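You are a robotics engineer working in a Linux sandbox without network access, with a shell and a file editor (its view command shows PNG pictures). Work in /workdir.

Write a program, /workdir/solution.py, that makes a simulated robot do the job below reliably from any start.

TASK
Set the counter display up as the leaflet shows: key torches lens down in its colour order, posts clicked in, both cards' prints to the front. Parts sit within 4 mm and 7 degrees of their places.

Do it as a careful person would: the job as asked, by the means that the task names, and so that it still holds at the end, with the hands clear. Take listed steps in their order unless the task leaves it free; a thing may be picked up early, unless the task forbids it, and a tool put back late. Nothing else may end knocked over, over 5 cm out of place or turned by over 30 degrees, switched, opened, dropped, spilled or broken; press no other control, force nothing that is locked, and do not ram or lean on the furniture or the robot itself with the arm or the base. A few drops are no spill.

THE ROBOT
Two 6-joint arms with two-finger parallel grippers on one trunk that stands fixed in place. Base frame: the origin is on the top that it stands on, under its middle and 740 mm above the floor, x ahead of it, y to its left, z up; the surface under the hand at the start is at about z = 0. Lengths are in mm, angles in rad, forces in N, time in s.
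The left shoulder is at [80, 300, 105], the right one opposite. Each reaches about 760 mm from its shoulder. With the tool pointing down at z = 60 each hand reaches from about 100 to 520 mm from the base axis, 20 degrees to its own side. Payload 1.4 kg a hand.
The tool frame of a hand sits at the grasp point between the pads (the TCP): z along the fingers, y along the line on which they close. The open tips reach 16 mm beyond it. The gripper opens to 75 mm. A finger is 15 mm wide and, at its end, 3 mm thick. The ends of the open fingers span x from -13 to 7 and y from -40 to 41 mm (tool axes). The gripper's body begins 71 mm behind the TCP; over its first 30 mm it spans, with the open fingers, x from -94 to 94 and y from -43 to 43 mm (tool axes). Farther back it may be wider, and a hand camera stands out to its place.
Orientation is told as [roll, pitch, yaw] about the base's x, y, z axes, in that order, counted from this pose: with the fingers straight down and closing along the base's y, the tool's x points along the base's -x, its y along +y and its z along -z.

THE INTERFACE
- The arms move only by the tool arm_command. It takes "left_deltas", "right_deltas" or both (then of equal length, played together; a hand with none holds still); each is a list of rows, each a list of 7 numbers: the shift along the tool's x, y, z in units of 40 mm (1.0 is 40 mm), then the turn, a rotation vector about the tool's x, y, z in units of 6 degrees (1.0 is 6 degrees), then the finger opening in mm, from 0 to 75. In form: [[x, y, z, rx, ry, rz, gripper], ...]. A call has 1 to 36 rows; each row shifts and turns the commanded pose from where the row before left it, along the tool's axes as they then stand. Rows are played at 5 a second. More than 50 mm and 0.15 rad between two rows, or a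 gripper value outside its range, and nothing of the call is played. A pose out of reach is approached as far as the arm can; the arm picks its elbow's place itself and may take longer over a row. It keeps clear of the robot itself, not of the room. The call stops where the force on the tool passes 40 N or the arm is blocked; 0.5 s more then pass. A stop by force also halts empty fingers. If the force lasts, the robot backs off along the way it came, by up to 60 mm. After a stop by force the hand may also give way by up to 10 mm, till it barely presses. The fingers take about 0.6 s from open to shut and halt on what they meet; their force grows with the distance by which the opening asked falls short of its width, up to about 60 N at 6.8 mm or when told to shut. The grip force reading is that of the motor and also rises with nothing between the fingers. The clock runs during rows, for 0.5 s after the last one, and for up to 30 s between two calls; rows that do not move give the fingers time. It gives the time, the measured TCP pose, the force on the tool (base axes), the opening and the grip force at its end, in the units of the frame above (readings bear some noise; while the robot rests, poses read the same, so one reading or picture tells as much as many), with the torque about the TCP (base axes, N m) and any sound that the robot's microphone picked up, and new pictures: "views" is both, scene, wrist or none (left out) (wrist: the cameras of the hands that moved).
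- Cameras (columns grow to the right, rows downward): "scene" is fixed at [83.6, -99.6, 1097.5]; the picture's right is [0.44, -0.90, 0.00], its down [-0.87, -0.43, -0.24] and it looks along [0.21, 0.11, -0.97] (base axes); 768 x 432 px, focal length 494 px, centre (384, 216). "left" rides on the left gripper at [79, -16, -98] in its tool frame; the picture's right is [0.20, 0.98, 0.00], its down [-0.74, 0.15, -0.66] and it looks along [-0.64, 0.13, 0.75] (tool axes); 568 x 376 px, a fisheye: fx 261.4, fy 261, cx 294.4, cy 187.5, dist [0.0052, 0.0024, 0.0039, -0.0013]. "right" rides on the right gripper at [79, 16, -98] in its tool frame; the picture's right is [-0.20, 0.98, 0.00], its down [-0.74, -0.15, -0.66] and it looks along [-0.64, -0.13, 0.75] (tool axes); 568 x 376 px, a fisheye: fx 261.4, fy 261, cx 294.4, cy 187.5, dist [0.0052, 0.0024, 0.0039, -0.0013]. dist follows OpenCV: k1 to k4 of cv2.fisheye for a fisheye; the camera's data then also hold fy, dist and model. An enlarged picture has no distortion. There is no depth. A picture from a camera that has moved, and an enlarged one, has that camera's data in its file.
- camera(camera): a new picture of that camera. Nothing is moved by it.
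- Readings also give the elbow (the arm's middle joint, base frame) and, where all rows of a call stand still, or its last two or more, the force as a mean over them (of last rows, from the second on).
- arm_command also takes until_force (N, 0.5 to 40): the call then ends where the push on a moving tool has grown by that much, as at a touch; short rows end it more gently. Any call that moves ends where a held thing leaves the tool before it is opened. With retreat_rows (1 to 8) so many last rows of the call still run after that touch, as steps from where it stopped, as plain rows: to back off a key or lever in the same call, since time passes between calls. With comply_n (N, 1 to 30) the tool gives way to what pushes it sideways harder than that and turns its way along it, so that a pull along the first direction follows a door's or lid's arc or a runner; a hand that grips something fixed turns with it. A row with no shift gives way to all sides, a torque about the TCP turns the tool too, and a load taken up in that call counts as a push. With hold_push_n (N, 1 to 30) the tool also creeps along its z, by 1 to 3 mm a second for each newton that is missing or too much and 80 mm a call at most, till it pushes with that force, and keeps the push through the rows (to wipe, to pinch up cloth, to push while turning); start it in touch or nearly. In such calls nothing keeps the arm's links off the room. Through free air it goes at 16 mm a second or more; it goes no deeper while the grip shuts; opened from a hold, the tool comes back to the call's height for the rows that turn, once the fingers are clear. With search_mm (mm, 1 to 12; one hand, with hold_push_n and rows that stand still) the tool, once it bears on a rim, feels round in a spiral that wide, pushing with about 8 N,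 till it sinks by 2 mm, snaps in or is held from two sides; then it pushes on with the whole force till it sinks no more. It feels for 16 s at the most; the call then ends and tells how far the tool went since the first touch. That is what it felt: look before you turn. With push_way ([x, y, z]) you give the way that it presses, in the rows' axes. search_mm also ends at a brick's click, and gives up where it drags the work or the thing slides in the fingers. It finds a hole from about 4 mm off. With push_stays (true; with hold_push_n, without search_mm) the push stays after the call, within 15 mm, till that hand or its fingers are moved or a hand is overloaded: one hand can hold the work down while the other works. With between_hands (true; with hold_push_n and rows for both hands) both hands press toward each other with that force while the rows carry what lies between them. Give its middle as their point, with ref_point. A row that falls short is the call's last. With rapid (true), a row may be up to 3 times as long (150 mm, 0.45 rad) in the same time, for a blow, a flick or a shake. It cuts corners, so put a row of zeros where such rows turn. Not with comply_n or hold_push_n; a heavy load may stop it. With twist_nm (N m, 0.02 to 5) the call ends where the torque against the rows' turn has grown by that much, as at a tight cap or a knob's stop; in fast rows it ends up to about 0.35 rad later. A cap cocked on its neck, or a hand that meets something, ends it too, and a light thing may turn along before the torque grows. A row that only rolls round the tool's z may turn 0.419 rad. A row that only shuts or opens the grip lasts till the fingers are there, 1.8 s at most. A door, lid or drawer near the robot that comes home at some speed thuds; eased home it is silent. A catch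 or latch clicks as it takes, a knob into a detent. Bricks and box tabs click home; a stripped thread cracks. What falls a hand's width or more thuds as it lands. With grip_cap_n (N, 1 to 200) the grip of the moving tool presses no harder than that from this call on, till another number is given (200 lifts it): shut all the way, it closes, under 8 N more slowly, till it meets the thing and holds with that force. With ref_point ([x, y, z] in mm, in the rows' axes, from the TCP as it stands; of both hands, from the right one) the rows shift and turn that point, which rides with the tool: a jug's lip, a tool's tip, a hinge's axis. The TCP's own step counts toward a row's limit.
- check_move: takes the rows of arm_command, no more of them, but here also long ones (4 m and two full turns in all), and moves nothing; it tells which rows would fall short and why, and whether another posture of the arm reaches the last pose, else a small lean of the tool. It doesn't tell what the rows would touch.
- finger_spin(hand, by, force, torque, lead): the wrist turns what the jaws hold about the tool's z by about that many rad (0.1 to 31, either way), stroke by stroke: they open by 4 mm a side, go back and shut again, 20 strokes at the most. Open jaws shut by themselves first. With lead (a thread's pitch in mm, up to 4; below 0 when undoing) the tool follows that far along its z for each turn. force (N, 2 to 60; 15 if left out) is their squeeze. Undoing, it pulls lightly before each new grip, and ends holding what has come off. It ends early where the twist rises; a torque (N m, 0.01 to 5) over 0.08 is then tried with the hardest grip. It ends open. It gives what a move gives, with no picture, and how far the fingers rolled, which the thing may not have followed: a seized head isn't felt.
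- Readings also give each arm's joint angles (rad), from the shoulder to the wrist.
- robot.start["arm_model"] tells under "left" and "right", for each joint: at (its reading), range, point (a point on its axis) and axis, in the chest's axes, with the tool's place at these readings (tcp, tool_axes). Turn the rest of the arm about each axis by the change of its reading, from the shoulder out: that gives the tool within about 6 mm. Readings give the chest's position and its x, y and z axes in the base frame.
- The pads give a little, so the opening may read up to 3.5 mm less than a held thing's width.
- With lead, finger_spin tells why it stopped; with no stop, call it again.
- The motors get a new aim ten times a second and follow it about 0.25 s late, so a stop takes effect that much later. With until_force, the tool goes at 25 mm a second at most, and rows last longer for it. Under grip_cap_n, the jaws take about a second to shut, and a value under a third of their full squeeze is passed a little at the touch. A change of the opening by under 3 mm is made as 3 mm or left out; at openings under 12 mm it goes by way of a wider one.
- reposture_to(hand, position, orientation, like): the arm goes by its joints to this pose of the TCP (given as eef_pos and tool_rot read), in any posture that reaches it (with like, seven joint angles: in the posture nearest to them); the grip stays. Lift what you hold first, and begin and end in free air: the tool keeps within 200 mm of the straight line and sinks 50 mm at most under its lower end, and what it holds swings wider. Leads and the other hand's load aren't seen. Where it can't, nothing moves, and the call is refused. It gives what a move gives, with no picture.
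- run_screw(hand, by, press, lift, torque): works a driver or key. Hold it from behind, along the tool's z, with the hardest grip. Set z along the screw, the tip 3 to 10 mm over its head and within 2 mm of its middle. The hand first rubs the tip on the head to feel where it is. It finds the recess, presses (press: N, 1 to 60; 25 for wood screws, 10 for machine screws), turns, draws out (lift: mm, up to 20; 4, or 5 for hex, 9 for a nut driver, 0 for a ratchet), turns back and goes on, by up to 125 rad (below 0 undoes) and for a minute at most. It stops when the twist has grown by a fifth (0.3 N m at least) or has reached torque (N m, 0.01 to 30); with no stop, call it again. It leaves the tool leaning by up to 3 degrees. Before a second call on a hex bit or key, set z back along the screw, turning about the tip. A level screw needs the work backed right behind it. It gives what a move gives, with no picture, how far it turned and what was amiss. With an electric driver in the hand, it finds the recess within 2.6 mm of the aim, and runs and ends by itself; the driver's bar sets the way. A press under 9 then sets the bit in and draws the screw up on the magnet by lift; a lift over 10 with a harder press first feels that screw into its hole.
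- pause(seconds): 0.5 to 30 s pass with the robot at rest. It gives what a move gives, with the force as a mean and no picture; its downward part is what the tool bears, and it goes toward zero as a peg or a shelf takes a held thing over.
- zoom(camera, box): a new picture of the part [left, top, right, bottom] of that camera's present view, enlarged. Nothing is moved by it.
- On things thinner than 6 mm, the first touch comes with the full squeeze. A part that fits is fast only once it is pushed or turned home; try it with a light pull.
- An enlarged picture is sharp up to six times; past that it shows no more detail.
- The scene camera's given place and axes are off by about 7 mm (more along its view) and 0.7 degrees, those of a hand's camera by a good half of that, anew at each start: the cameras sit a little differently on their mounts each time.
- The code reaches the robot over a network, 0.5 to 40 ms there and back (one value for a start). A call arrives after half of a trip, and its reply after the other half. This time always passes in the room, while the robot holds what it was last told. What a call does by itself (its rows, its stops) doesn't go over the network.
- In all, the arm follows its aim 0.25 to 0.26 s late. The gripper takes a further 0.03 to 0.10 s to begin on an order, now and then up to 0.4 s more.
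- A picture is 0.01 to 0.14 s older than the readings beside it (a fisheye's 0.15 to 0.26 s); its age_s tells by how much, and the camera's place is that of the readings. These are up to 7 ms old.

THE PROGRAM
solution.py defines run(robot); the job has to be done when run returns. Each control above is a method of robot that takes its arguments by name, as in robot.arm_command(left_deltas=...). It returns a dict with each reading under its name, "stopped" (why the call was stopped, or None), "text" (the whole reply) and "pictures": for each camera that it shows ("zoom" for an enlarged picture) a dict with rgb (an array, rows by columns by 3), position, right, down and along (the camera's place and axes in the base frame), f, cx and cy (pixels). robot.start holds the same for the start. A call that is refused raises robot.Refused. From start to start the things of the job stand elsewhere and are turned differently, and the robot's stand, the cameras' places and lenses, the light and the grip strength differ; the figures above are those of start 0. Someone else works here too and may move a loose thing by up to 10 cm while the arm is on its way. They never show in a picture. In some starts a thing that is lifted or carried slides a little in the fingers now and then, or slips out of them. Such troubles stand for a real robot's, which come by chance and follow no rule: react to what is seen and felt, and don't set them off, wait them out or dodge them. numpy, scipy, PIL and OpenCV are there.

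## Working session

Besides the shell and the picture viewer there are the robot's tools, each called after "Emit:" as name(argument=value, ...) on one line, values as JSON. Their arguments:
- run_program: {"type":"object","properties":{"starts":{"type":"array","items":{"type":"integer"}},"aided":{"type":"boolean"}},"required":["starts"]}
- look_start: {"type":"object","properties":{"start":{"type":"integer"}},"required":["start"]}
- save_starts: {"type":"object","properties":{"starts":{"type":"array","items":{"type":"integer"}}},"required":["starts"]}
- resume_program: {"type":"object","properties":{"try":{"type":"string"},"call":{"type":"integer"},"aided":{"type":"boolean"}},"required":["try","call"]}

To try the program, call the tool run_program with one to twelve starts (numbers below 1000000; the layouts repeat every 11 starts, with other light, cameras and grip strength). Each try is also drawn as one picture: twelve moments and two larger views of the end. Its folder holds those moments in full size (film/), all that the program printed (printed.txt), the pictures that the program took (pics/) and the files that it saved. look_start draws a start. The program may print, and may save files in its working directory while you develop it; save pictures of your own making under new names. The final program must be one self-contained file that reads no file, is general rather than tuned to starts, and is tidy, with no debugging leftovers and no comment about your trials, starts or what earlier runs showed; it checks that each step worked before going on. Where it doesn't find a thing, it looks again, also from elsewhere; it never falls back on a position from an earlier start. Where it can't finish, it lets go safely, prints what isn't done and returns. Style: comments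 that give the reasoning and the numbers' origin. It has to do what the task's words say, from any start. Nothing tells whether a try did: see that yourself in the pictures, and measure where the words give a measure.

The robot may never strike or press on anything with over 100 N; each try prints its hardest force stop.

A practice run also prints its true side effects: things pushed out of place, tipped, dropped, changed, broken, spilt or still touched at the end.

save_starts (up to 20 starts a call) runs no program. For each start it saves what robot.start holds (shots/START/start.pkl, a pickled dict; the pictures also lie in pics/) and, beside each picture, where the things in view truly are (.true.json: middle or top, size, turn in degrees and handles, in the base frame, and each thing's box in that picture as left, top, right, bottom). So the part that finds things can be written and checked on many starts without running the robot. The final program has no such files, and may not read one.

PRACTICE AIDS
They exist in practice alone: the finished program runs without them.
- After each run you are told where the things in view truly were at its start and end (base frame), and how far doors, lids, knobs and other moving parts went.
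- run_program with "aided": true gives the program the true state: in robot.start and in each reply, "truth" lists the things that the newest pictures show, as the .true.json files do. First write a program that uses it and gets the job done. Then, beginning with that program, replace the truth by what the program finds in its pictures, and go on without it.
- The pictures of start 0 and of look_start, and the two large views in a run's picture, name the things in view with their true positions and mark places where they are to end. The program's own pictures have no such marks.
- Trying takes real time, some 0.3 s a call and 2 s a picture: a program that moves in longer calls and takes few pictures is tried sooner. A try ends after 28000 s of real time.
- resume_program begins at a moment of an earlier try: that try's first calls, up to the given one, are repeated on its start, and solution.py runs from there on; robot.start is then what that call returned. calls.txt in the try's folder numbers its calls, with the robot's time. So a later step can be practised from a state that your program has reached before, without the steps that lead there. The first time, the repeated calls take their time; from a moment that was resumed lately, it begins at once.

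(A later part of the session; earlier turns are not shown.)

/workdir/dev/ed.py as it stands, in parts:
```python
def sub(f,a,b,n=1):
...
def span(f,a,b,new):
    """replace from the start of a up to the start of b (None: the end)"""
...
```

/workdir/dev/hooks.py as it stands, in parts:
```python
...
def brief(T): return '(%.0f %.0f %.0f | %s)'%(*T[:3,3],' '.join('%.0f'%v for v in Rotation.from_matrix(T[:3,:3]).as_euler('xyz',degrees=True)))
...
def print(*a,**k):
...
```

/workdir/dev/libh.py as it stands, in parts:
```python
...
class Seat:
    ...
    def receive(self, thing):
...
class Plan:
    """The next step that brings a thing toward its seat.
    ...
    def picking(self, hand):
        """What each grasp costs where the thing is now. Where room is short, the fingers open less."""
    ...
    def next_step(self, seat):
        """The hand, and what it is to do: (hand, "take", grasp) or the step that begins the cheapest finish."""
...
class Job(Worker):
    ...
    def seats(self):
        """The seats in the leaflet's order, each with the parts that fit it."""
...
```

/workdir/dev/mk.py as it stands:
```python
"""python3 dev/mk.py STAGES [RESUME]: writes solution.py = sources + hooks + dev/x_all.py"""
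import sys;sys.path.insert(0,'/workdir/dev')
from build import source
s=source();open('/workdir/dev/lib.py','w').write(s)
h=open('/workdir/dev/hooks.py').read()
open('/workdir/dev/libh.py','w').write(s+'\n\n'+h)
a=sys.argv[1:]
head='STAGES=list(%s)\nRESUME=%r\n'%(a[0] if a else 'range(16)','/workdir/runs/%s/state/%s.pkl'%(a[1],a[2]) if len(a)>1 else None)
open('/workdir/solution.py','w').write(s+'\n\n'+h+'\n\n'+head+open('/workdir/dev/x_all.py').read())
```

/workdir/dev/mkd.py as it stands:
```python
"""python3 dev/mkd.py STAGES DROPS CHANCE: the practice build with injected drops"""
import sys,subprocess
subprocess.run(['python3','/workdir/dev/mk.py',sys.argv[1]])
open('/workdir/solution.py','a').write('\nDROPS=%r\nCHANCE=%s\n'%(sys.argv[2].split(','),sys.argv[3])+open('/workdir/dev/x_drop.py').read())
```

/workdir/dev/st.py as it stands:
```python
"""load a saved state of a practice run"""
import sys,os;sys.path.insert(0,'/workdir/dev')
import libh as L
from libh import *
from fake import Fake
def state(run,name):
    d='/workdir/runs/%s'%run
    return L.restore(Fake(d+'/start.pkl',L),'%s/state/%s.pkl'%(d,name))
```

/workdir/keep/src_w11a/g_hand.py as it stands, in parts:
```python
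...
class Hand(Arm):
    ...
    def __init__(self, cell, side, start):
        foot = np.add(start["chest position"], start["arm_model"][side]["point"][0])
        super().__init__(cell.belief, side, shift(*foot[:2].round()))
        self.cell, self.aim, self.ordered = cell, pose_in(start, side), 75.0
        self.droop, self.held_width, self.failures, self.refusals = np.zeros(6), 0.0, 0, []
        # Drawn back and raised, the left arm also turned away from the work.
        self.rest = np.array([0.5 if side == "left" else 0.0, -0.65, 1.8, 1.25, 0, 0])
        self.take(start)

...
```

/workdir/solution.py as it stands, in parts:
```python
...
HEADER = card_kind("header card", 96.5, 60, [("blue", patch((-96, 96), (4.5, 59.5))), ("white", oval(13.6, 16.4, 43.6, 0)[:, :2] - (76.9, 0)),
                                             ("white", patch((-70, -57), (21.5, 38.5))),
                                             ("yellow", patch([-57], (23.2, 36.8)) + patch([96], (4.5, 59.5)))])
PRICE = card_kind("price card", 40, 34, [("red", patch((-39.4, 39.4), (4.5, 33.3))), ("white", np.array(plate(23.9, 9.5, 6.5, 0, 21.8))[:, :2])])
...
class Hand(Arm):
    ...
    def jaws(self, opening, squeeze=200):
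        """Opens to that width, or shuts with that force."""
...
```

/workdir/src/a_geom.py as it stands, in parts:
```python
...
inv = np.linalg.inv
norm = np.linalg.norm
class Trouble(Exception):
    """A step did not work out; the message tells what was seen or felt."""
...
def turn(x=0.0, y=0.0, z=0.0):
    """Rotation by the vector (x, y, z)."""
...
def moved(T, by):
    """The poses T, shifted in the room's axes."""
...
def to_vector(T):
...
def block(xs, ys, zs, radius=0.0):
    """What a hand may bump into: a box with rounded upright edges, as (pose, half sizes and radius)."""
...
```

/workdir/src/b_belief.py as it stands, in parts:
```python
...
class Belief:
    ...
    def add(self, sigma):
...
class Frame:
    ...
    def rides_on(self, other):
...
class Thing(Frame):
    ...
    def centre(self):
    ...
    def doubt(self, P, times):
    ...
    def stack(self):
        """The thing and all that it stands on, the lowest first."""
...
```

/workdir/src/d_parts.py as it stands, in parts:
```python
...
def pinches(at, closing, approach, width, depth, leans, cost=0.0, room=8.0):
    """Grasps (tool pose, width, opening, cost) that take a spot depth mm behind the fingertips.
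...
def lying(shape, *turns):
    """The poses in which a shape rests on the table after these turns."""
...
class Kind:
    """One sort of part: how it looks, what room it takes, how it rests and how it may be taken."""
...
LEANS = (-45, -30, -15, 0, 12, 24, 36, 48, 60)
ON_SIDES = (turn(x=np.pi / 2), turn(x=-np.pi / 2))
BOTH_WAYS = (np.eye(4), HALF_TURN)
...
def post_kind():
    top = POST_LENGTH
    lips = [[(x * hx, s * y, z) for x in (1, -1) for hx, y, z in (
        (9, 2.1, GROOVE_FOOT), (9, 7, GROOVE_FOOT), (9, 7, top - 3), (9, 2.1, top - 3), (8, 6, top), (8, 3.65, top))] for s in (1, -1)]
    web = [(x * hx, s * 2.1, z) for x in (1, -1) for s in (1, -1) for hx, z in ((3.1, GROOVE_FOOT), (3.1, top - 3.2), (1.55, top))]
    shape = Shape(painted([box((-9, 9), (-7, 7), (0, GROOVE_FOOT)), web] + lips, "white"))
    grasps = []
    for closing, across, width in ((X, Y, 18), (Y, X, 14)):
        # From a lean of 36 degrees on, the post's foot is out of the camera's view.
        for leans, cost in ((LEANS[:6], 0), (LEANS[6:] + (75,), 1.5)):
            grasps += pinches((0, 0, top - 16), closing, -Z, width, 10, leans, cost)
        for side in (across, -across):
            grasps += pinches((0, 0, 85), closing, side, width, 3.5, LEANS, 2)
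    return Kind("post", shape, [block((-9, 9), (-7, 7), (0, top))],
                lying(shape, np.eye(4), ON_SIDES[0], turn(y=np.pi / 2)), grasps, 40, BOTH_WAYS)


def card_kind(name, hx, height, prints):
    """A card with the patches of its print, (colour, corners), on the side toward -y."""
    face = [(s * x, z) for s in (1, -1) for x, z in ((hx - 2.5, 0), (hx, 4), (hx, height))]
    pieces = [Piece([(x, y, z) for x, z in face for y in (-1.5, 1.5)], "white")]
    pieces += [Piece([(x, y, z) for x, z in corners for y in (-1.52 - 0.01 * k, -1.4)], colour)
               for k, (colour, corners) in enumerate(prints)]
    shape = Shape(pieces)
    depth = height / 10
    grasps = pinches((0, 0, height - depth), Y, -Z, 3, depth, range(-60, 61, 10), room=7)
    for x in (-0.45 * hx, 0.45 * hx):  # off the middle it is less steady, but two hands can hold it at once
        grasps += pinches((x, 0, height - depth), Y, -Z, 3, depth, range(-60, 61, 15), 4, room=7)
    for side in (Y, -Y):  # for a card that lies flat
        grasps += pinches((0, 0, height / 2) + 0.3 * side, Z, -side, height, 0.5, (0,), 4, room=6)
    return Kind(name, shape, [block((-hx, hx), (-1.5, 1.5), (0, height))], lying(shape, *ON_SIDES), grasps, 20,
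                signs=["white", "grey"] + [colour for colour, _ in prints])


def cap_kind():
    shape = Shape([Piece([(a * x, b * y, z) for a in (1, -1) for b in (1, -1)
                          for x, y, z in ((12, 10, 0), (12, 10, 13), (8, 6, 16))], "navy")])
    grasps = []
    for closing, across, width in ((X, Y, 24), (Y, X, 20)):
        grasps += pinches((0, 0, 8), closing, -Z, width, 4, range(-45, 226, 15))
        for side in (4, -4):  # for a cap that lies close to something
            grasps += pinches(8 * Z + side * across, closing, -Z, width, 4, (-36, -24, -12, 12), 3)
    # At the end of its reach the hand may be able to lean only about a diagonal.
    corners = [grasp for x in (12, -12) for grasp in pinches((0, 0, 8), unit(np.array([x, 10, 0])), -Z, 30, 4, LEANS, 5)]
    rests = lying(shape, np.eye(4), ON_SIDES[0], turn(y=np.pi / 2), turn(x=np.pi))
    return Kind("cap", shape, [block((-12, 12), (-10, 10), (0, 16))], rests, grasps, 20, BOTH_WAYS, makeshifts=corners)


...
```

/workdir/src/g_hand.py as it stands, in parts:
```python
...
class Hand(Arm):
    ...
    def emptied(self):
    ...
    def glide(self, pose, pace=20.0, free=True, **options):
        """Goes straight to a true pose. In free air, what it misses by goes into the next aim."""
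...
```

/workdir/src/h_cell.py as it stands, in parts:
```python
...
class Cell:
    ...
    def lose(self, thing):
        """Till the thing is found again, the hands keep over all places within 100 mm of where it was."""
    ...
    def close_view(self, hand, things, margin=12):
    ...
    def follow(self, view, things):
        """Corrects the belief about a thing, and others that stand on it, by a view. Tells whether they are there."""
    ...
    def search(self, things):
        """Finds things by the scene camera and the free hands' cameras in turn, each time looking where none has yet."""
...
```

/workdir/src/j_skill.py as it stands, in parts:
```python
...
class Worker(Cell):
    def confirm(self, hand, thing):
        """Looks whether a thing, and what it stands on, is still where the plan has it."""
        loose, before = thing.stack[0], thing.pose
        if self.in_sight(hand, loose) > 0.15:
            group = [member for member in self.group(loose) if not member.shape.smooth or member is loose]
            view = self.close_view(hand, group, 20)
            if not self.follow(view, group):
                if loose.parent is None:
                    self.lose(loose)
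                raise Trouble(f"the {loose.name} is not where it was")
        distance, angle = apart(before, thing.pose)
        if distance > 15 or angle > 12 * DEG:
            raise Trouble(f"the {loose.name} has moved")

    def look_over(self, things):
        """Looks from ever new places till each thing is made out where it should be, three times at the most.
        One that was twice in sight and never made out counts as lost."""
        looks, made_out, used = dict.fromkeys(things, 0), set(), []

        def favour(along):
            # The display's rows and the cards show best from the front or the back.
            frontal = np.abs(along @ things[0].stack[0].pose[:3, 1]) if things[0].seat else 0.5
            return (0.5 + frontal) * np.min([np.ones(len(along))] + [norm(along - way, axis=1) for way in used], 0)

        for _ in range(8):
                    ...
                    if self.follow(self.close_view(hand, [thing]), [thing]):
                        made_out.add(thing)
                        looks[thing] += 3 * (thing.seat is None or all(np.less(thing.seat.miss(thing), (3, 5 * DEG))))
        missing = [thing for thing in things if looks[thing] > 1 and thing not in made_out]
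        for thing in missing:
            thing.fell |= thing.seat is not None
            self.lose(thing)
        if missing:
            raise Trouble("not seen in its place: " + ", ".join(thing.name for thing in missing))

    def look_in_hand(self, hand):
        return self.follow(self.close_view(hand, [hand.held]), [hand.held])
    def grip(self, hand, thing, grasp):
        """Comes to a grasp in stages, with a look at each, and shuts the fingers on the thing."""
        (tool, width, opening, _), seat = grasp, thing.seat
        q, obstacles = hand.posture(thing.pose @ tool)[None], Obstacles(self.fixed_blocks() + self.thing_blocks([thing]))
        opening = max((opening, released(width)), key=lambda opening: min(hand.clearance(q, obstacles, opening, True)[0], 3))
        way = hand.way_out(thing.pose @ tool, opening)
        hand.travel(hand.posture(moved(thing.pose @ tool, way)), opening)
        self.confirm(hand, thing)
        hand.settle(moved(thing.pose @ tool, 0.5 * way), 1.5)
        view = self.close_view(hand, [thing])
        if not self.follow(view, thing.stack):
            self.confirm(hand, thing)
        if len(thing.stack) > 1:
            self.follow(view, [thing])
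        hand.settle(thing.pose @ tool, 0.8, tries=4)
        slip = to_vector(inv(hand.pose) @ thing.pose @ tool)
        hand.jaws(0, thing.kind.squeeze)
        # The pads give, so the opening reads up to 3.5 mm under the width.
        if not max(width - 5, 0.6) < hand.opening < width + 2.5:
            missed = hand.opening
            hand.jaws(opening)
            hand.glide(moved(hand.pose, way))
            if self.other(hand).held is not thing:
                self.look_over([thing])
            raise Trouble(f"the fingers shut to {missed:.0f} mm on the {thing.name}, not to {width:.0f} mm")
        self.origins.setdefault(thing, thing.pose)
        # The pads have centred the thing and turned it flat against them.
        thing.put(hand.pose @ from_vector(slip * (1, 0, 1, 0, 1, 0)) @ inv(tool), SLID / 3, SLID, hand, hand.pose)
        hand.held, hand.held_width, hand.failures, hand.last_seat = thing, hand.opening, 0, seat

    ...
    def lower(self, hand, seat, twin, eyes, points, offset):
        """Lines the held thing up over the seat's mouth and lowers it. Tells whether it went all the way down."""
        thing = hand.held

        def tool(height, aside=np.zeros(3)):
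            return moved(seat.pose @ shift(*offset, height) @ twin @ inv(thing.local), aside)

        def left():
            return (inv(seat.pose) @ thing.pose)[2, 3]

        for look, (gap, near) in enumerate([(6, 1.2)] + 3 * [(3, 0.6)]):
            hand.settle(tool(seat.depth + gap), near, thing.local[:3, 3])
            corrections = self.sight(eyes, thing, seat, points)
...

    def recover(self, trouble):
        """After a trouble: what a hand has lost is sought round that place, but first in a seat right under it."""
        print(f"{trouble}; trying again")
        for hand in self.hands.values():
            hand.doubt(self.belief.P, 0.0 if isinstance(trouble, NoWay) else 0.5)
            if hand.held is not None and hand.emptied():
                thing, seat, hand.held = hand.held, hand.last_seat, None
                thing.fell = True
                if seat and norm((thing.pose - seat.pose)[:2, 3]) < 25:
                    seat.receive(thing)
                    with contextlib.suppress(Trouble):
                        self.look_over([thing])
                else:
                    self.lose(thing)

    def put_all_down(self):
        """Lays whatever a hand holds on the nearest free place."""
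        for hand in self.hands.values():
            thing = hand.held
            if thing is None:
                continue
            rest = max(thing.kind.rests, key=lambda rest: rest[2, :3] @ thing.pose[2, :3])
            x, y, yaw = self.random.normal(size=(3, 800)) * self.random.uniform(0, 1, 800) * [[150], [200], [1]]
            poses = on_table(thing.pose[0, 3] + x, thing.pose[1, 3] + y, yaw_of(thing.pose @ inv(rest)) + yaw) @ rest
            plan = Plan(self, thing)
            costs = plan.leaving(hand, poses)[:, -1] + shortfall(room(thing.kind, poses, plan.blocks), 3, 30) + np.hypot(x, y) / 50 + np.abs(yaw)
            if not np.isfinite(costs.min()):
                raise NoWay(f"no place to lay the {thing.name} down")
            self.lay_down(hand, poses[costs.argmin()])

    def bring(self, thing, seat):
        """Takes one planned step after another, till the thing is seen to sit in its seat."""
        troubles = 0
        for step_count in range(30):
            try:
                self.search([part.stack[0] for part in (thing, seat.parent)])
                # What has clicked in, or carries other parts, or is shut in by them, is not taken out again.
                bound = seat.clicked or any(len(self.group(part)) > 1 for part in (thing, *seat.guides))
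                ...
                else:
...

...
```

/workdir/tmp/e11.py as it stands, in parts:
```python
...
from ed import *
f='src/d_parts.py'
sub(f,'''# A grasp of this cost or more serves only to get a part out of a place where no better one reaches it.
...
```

```bash
cd /workdir; cp -r src keep/src_w12a; cat src/c_arm.py; cat dev/ed.py; grep -n "last_seat" -r src dev/*.py | cut -c1-140
```

```text
# ----------------------------------------------------------------------------
# The arm and the hand as a model
# ----------------------------------------------------------------------------
# From robot.start["arm_model"]: each joint's offset from the one before, its axis and its zero.
JOINTS = [((0, 0, 0), 2, 0), ((20, 0, 105), 1, 0), ((0, 0, 264), 1, -np.pi / 2),
          ((245, 0, 60), 1, -np.pi / 2), ((0, 0, -74), 0, 0), ((0, 0, 0), 2, 0)]
POINTING_DOWN = np.diag([-1.0, 1, -1, 1])
FLANGE = shift(-44, 0, -166.3) @ POINTING_DOWN
# The joints' ranges, narrowed where the arm would swing behind the robot, fold up or stretch out straight.
LOWEST = np.array([-1.9, -1.2, 0.65, -1.535, -1.535, -2.059])
HIGHEST = np.array([1.9, 2.059, 2.95, 1.535, 1.535, 2.059])

# A finger, measured in the hand cameras' pictures. At each z of the tool: its back and front x, and its inner
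# and outer face, counted from half the opening.
FINGER = np.array([[15.7, -4.8, 6.6, 0.0, 2.5], [-11.5, -27.5, 7.0, 0.4, 7.0], [-35.0, -47.6, 7.2, 1.8, 16.2],
                   [-52.2, -72.6, 7.0, 3.6, 24.6], [-60.7, -82.0, 7.0, 3.7, 24.7]])
TIP = FINGER[0, 0]
FINGER_BACK = np.array([-0.34, 0, -0.94])  # along the wedge's middle
PALM = ((-94, 5), (-45, 45), (-100, -62))
HAND_ENDS = np.array([(x, s * y, z, r) for s in (1, -1) for x, y, z, r in (
    (0, 38, TIP, 0), (85, 8, -105, 29), (-94, 45, -62, 0), (5, 45, -62, 0), (-76, 27, -83, 20))])
# Balls (x, y, z, radius) round the links, in the frames of joints 2 to 4; sizes from the scene pictures.
LINK_BALLS = {1: [(0, 0, z, 45) for z in (60, 110, 160, 210)] + [(0, 0, 264, 55)],
              2: [(45, 0, 45, 50)] + [(x, 0, 60, 40) for x in (100, 150, 200)],
              3: [(0, 0, 0, 48), (40, 0, -35, 38), (45, 0, -74, 38), (0, 0, -74, 38)]}
# By check_move, the robot keeps a hand out of this room round each arm's foot and shoulder.
SHOULDER = [block((-48, 48), (-117, 117), (0, 60), 47), block((-64, 64), (-64, 64), (0, 160), 64)]


def joint_frames(q):
    """The frames of the six joints and of the tool over the arm's foot, for an array of postures."""
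    frames, T = [], np.eye(4)
    for i, (offset, axis, zero) in enumerate(JOINTS):
        T = T @ shift(*offset) @ spin(axis, q[..., i] + zero)
        frames.append(T)
    return frames + [T @ FLANGE]


def joint_angles(T):
    """The postures, elbow up, that put the tool at the poses T over the arm's foot; NaN out of reach."""
    wrist = T @ inv(FLANGE)
    x, y, z = np.moveaxis(wrist[..., :3, 3], -1, 0)
    q1 = np.arctan2(y, x)
    M = spin(2, -q1) @ wrist
    pitch = np.arctan2(M[..., 0, 2], M[..., 2, 2])
    r, h = np.hypot(x, y) + 74 * np.sin(pitch) - 20, z + 74 * np.cos(pitch) - 105
    upper, fore, d = 264, np.hypot(245, 60), np.hypot(r, h)
    with np.errstate(invalid="ignore"):
        q2 = np.arctan2(r, h) - np.arccos((upper ** 2 + d ** 2 - fore ** 2) / (2 * upper * d))
        q3 = np.pi - np.arccos((upper ** 2 + fore ** 2 - d ** 2) / (2 * upper * fore)) + np.arctan2(60, 245)
    return np.stack([q1, q2, q3, pitch - q2 - q3 + np.pi, np.arcsin(np.clip(-M[..., 1, 2], -1, 1)),
                     np.arctan2(M[..., 1, 0], M[..., 1, 1])], -1)


def leeway(q):
    """How far each posture is from a joint's end or from folding the hand into the arm (rad); negative beyond."""
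    postures = np.reshape(q, (-1, 6))
    spare = np.nan_to_num(np.minimum(postures - LOWEST, HIGHEST - postures).min(1), nan=-1.0)
    near = spare > -0.05
    frames = joint_frames(postures[near])
    # By check_move, the robot keeps its hand this far from the axis of its upper arm.
    p = apply(inv(frames[1]) @ frames[6], HAND_ENDS[:, :3])
    gaps = norm(p - p.clip(0, 264) * Z, axis=2) - HAND_ENDS[:, 3] - np.interp(p[..., 2], (100, 200), (39, 54))
    spare[near] = np.minimum(spare[near], gaps.min(1) / 200)
    return spare.reshape(np.shape(q)[:-1])


def finger_points(levels, pitch):
    """Points on both faces of the finger that lies toward +y, with the jaws shut."""
    points = []
    for z in levels:
        back, front, inner, outer = (np.interp(-z, -FINGER[:, 0], FINGER[:, k]) for k in range(1, 5))
        points.append(box(np.linspace(back, front, 2 + int((front - back) / pitch)), (inner, outer), [z]))
    return np.vstack(points)


class Arm(Frame):
    """The true pose of a hand's tool, as it follows from the joints' readings and the belief."""

    FINE = finger_points((TIP, 12, 8, 3, -3, -11.5, -20, -28, -35, -44, -52.2, -60.7), 8)
    COARSE = finger_points((TIP, 2, -11.5, -35, -52.2), 30)
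    # Found by watching one part from many postures: the gears' play, and how the joints yield per metre of
    # level lever to the hand's weight. Whatever else the model lacks also goes into the play.
    PLAY = np.array([0.1, 0.05, 0.06, 0.15, 0.2, 0.4]) * DEG
    SAG = np.array([0, 0.011, 0.014, 0.075, 0.11, 0])

    def __init__(self, belief, side, foot):
        super().__init__(belief, foot, spread(8, 3, 0.8, 0.3))
        self.side = side
        self.shoulders = Obstacles(placed(foot, SHOULDER) + placed(shift(y=-2 * foot[1, 3]) @ foot, SHOULDER), -np.inf)
        self.zeros = belief.add(np.array([1, 1, 1, 3, 3, 3]) * DEG)
        self.sag = belief.add(0.6 * self.SAG + 1e-4)
        self.play = belief.add(self.PLAY)
        self.q, self.levers, self.opening = np.zeros(6), np.zeros(6), 75.0
        self.camera = self.lens = self.held = None
        self.cached = (None, None)

    def read(self, reading):
        """Takes the tool's pose as the motors tell it."""
        q = joint_angles(inv(self.home) @ reading)
        travel = np.abs(q - self.q).max()
        self.belief.fade(self.play, np.exp(-travel / 0.4 - min(travel / 0.05, 1) * 0.15), np.diag(self.PLAY ** 2))
        self.q, self.levers = q, self.levers_at(q)

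    def doubt(self, P, times):
        """Widens a covariance by what a false fit may have done to the calibration: some 2 mm at the hand."""
        P[self.part, self.part] += np.diag((times * spread(1, 1, 0.05, 0.05)) ** 2)
        P[self.zeros, self.zeros] += np.diag((times * np.array([0.1, 0.15, 0.15, 0.3, 0.3, 0.3]) * DEG) ** 2)

    @staticmethod
    def levers_at(q):
        frames = joint_frames(q)
        weight = apply(frames[6], (-44, 0, -100))
        return np.stack([np.cross(T[..., :3, joint[1]], T[..., :3, 3] - weight)[..., 2]
                         for T, joint in zip(frames, JOINTS)], -1) / 1000

    def errors(self, levers):
        x = self.belief.x
        return x[self.zeros] + x[self.play] + (self.SAG + x[self.sag]) * levers

    def frames_at(self, q):
        foot = self.local
        return [foot @ T for T in joint_frames(q + self.errors(self.levers_at(q)))]

    def frames(self):
        q = self.q + self.errors(self.levers)
        key = q.tobytes() + self.belief.x[self.part].tobytes()
        if key != self.cached[0]:
            self.cached = (key, self.local @ np.array(joint_frames(q)))
        return self.cached[1]

    @property
    def pose(self):
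        return self.frames()[6]

    def twists(self):
        A = np.zeros((6, len(self.belief.x)))
        A[:, self.part] = twist_map(self.local)
        joints = np.array([twist_map(T)[:, 3 + joint[1]] for T, joint in zip(self.frames(), JOINTS)]).T
        A[:, self.zeros] = A[:, self.play] = joints
        A[:, self.sag] = joints * self.levers
        return A

    def posture(self, poses):
        """The readings at which the tool truly has these poses."""
        q = joint_angles(inv(self.local) @ poses)
        return q - self.errors(self.levers_at(q))

    def reading(self, q):
        return self.home @ joint_frames(q)[6]

    def hand_balls(self, opening, fine=False, load=()):
        """Centres (in the tool's frame, for each opening) and radii of balls round the hand and its load."""
        finger, eye = self.FINE if fine else self.COARSE, apply(self.camera.local, (0, 0, -10))
        balls = [(*p, 0) for p in np.vstack([finger, finger * [1, -1, 1]])]
        balls += [(*p, 3) for p in box((-94, -60, -28, 5), (-45, 0, 45), [-62])]
        balls += [(*p, 23) for p in box((-76, -44, -13), (-27, 0, 27), [-83])] + [(-44, 0, -125, 39), (*eye, 24)]
        balls += [(*(eye * t + np.array([-15, 0, -120]) * (1 - t)), 16) for t in (0.25, 0.5, 0.75)]
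        balls = np.array(balls + [(*p, 0) for p in load], float)
        sides = np.r_[np.repeat([0.5, -0.5], len(finger)), np.zeros(len(balls) - 2 * len(finger))]
        return balls[:, :3] + np.multiply.outer(opening, sides)[..., None] * Y, balls[:, 3]

    def hand_clearance(self, tools, obstacles, opening, fine=False):
        centres, radii = self.hand_balls(opening, fine)
        return obstacles.clearance(apply(tools, centres), radii)

    @staticmethod
    def link_centres(frames):
        return np.concatenate([apply(frames[k], np.array(balls)[:, :3]) for k, balls in LINK_BALLS.items()], 1)

    def clearance(self, q, obstacles, opening, fine=False, load=()):
        """The least gap to the obstacles for each posture; load holds points of a held thing."""
        frames = self.frames_at(q)
        centres, radii = self.hand_balls(opening, fine, load)
        gaps = np.minimum(obstacles.clearance(apply(frames[6], centres), radii),
                          obstacles.clearance(self.link_centres(frames), np.concatenate(list(LINK_BALLS.values()))[:, 3]))
        # The robot judges the way round itself by its readings.
        near = frames[6][:, 0, 3] < 260
        if near.any():
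            centres = np.broadcast_to(centres, (len(q), *centres.shape[-2:]))[near]
            gaps[near] = np.minimum(gaps[near], self.shoulders.clearance(apply(self.reading(q[near]), centres), radii))
        return gaps

    def hand_blocks(self, opening):
        """The hand as an obstacle, in the tool's frame. A finger's wedge is a stack of thin blocks."""
        blocks = [block(*PALM), block((-78, -10), (-34, 34), (-166, -100), 34)]
        levels = (TIP, 9, 2, -5, -12, -20, -28, -36, -48, -62)
        for end, root in zip(levels, levels[1:]):
            points = finger_points((end, root), 100) + [0, opening / 2, 0]
            xs, ys, zs = np.array([points.min(0), points.max(0)]).T
            blocks += [block(xs, side * ys, zs) for side in (1, -1)]
        eye = self.camera.local
        return blocks + placed(eye, [block((-14, 14), (-14, 14), (-26, 3))]) + [
            block((-15, eye[0, 3]), sorted((eye[1, 3] * 1.5, -eye[1, 3] / 2)), (-128, -102))]

    def blocks(self, q=None, opening=None):
        """The whole arm as an obstacle."""
        frames = self.frames() if q is None else self.frames_at(q)
        blocks = placed(frames[6], self.hand_blocks(self.opening if opening is None else opening))
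        for k, balls in LINK_BALLS.items():
            blocks += placed(frames[k], [block((x - r, x + r), (y - r, y + r), (z - 0.8 * r, z + 0.8 * r), r)
                                         for x, y, z, r in balls])
        return blocks
def sub(f,a,b,n=1):
    f=f if f.startswith('/') else '/workdir/'+f
    s=open(f).read();assert a in s,(f,a);open(f,'w').write(s.replace(a,b,n))
def span(f,a,b,new):
    """replace from the start of a up to the start of b (None: the end)"""
    f=f if f.startswith('/') else '/workdir/'+f
    s=open(f).read();i=s.index(a);j=len(s) if b is None else s.index(b,i);open(f,'w').write(s[:i]+new+s[j:])
src/j_skill.py:85:        hand.held, hand.held_width, hand.failures, hand.last_seat = thing, hand.opening, 0, seat
src/j_skill.py:173:        thing, hand.last_seat = hand.held, seat
src/j_skill.py:252:                thing, seat, hand.held = hand.held, hand.last_seat, None
src/g_hand.py:42:        self.droop, self.held_width, self.failures, self.refusals, self.last_seat = np.zeros(6), 0.0, 0, [], None
dev/lib.py:1319:        self.droop, self.held_width, self.failures, self.refusals, self.last_seat = np.zeros(6), 0.0, 0, [], None
dev/lib.py:2085:        hand.held, hand.held_width, hand.failures, hand.last_seat = thing, hand.opening, 0, seat
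dev/lib.py:2173:        thing, hand.last_seat = hand.held, seat
dev/lib.py:2252:                thing, seat, hand.held = hand.held, hand.last_seat, None
dev/libh.py:1319:        self.droop, self.held_width, self.failures, self.refusals, self.last_seat = np.zeros(6), 0.0, 0, [], None
dev/libh.py:2085:        hand.held, hand.held_width, hand.failures, hand.last_seat = thing, hand.opening, 0, seat
dev/libh.py:2173:        thing, hand.last_seat = hand.held, seat
dev/libh.py:2252:                thing, seat, hand.held = hand.held, hand.last_seat, None
```

```bash
cd /workdir; cat > tmp/e1.py <<'EOF'
import sys;sys.path.insert(0,'dev')
from ed import *
J='src/j_skill.py'
sub(J,'''            view = self.close_view(hand, group, 20)
            if not self.follow(view, group):
''','''            view = self.close_view(hand, group, 20)
            # If one of the parts on it is amiss, it still shows by itself.
            if not (self.follow(view, group) or len(group) > 1 and self.follow(view, [loose])):
''')
sub(J,'''        One that was twice in sight and never made out counts as lost."""''','''        One that was twice in sight and never made out counts as lost. Returns those that were made out."""''')
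sub(J,'''            raise Trouble("not seen in its place: " + ", ".join(thing.name for thing in missing))
''','''            raise Trouble("not seen in its place: " + ", ".join(thing.name for thing in missing))
        return made_out
''')
sub(J,'''        hand.held, hand.held_width, hand.failures, hand.last_seat = thing, hand.opening, 0, seat
''','''        hand.held, hand.held_width, hand.failures, hand.seats = thing, hand.opening, 0, {seat} - {None}
''')
sub(J,'''        thing, hand.last_seat = hand.held, seat
''','''        thing = hand.held
        hand.seats.add(seat)
''')
span(J,'    def recover(self','    def put_all_down','''    def fell_into(self, seat, thing):
        """Looks whether a thing that was lost over a seat sits in it."""
        if norm((thing.pose - seat.pose)[:2, 3]) < 35:
            seat.receive(thing)
            with contextlib.suppress(Trouble):
                return thing in self.look_over([thing])
        return False

    def recover(self, trouble):
        """After a trouble: what a hand has lost is sought round that place, but first in a seat right under it."""
        print(f"{trouble}; trying again")
        for hand in self.hands.values():
            hand.doubt(self.belief.P, 0.0 if isinstance(trouble, NoWay) else 0.5)
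            if hand.held is not None and hand.emptied():
                thing, hand.held = hand.held, None
                thing.fell = True
                if not any(self.fell_into(seat, thing) for seat in hand.seats):
                    self.lose(thing)

''')
sub(J,'''        slip = to_vector(inv(hand.pose) @ thing.pose @ tool)
''','''        if thing.centre[2] < 3:
            # A flat card's edges are thinner than the heights are known, so the fingertips go down on the table.
            hand.glide(moved(thing.pose @ tool, -4 * Z), pace=3, free=False)
        slip = to_vector(inv(hand.pose) @ thing.pose @ tool)
''')
sub(J,"self.search([part.stack[0] for part in (thing, seat.parent)])","self.search([thing.stack[0]] + [seat.parent.stack[0]] * (not thing.rides_on(seat.parent.stack[0])))")
G='src/g_hand.py'
sub(G,'''        self.droop, self.held_width, self.failures, self.refusals, self.last_seat = np.zeros(6), 0.0, 0, [], None
''','''        self.droop, self.held_width, self.failures, self.refusals = np.zeros(6), 0.0, 0, []
        self.seats = set()  # those that the held thing came from or is bound for
''')
D='src/d_parts.py'
sub(D,'''    grasps = []
    for closing, across, width in ((X, Y, 18), (Y, X, 14)):
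''','''    grasps, makeshifts = [], []
    for closing, across, width in ((X, Y, 18), (Y, X, 14)):
''')
sub(D,'''            grasps += pinches((0, 0, 85), closing, side, width, 3.5, LEANS, 2)
''','''            grasps += pinches((0, 0, 85), closing, side, width, 3.5, LEANS, 2)
            # A fallen post may lie close to other things, which leave only its upper edges or one end free.
            for z, depth in itertools.product((12, 35, 60, 85, 105, 125, 145), (2, -3)):
                makeshifts += pinches((0, 0, z), closing, side, width, depth, (-36, -15, 0, 15, 36), 3 + abs(z - 75) / 15 - depth / 3)
''')
sub(D,"turn(y=np.pi / 2)), grasps, 40, BOTH_WAYS)","turn(y=np.pi / 2)), grasps, 40, BOTH_WAYS, makeshifts=makeshifts)")
span(D,'''    for side in (Y, -Y):  # for a card that lies flat''','''def cap_kind''','''    # A fallen card is taken by its faces wherever it stands free, or else gently by its long edges.
    makeshifts = [grasp for side in (X, -X) for grasp in pinches(height / 2 * Z - (hx - 5) * side, Y, side, 3, 5, LEANS, 4, room=7)]
    for x in hx * np.linspace(-0.8, 0.8, 5):
        for z, side in ((4, Z), (height - 4, -Z)):
            makeshifts += pinches((x, 0, z), Y, side, 3, 4, range(-60, 61, 20), 4 + abs(x) / 15, room=7)
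        for side, (depth, cost) in itertools.product((Y, -Y), ((4, 6), (0.2, 8))):
            makeshifts += pinches((x, 0, height / 2), Z, side, height, depth, (-30, -15, 0, 15, 30), cost + abs(x) / 15, room=6)
    return Kind(name, shape, [block((-hx, hx), (-1.5, 1.5), (0, height))], lying(shape, *ON_SIDES), grasps, 20,
                signs=["white", "grey"] + [colour for colour, _ in prints], makeshifts=makeshifts)


''')
EOF
python3 tmp/e1.py; python3 dev/mk.py; cat > tmp/t1.py <<'EOF'
import sys;sys.path.insert(0,'/workdir/dev')
from st import *
for run,nm in (('031_start54','post'),('031_start57','post'),('031_start56','header card'),('031_start62','header card')):
    j=state(run,'end')
    for t in j.things:
        if t.name==nm and t.parent is None and t.found:
            seat=[s for s,p in j.places if t in p][0]
            t0=time.time()
            p=Plan(j,t)
            print(run,nm,brief(t.pose),[ (h.side,np.isfinite(p.picking(h)).sum(),p.picking(h).min().round(1)) for h in j.hands.values()])
            try:
                s=p.next_step(seat);print('  ',s[0].side,s[1],round(p.cost,1),brief(s[2][0]),round(time.time()-t0,1))
            except Trouble as e: print('  ',e)
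EOF
python3 tmp/t1.py
```

```text
031_start54 post (335 -288 31 | 101 2 151) [('left', np.int64(0), np.float64(inf)), ('right', np.int64(51), np.float64(4.3))]
   right take 14.6 (0 14 125 | 90 90 0) 2.6
031_start57 post (363 -214 9 | 25 90 -162) [('left', np.int64(0), np.float64(inf)), ('right', np.int64(5), np.float64(7.6))]
   right take 19.3 (-19 0 58 | 180 -90 0) 9.4
031_start56 header card (512 -214 22 | 89 -1 -40) [('left', np.int64(0), np.float64(inf)), ('right', np.int64(25), np.float64(8.6))]
   right take 18.1 (-83 10 30 | -90 0 -150) 4.3
031_start62 header card (510 -348 20 | 78 3 -78) [('left', np.int64(0), np.float64(inf)), ('right', np.int64(18), np.float64(9.7))]
   right take 23.4 (-6 10 30 | -90 0 -150) 2.6
```

```bash
cd /workdir; cat > tmp/e2.py <<'EOF'
import sys;sys.path.insert(0,'dev')
from ed import *
J='src/j_skill.py'
sub(J,'''        hand.jaws(0, thing.kind.squeeze)
''','''        # A card is pinched only lightly from edge to edge, lest it buckle.
        hand.jaws(0, 10 if thing.kind in (HEADER, PRICE) and width > 10 else thing.kind.squeeze)
''')
EOF
python3 tmp/e2.py; python3 dev/mkd.py "(10,11,12,15)" "header card,price card" 1; echo "LIMIT=1900" >> solution.py; python3 -c "import runpy;runpy.run_path('solution.py')"
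```

```text
(no output)
```

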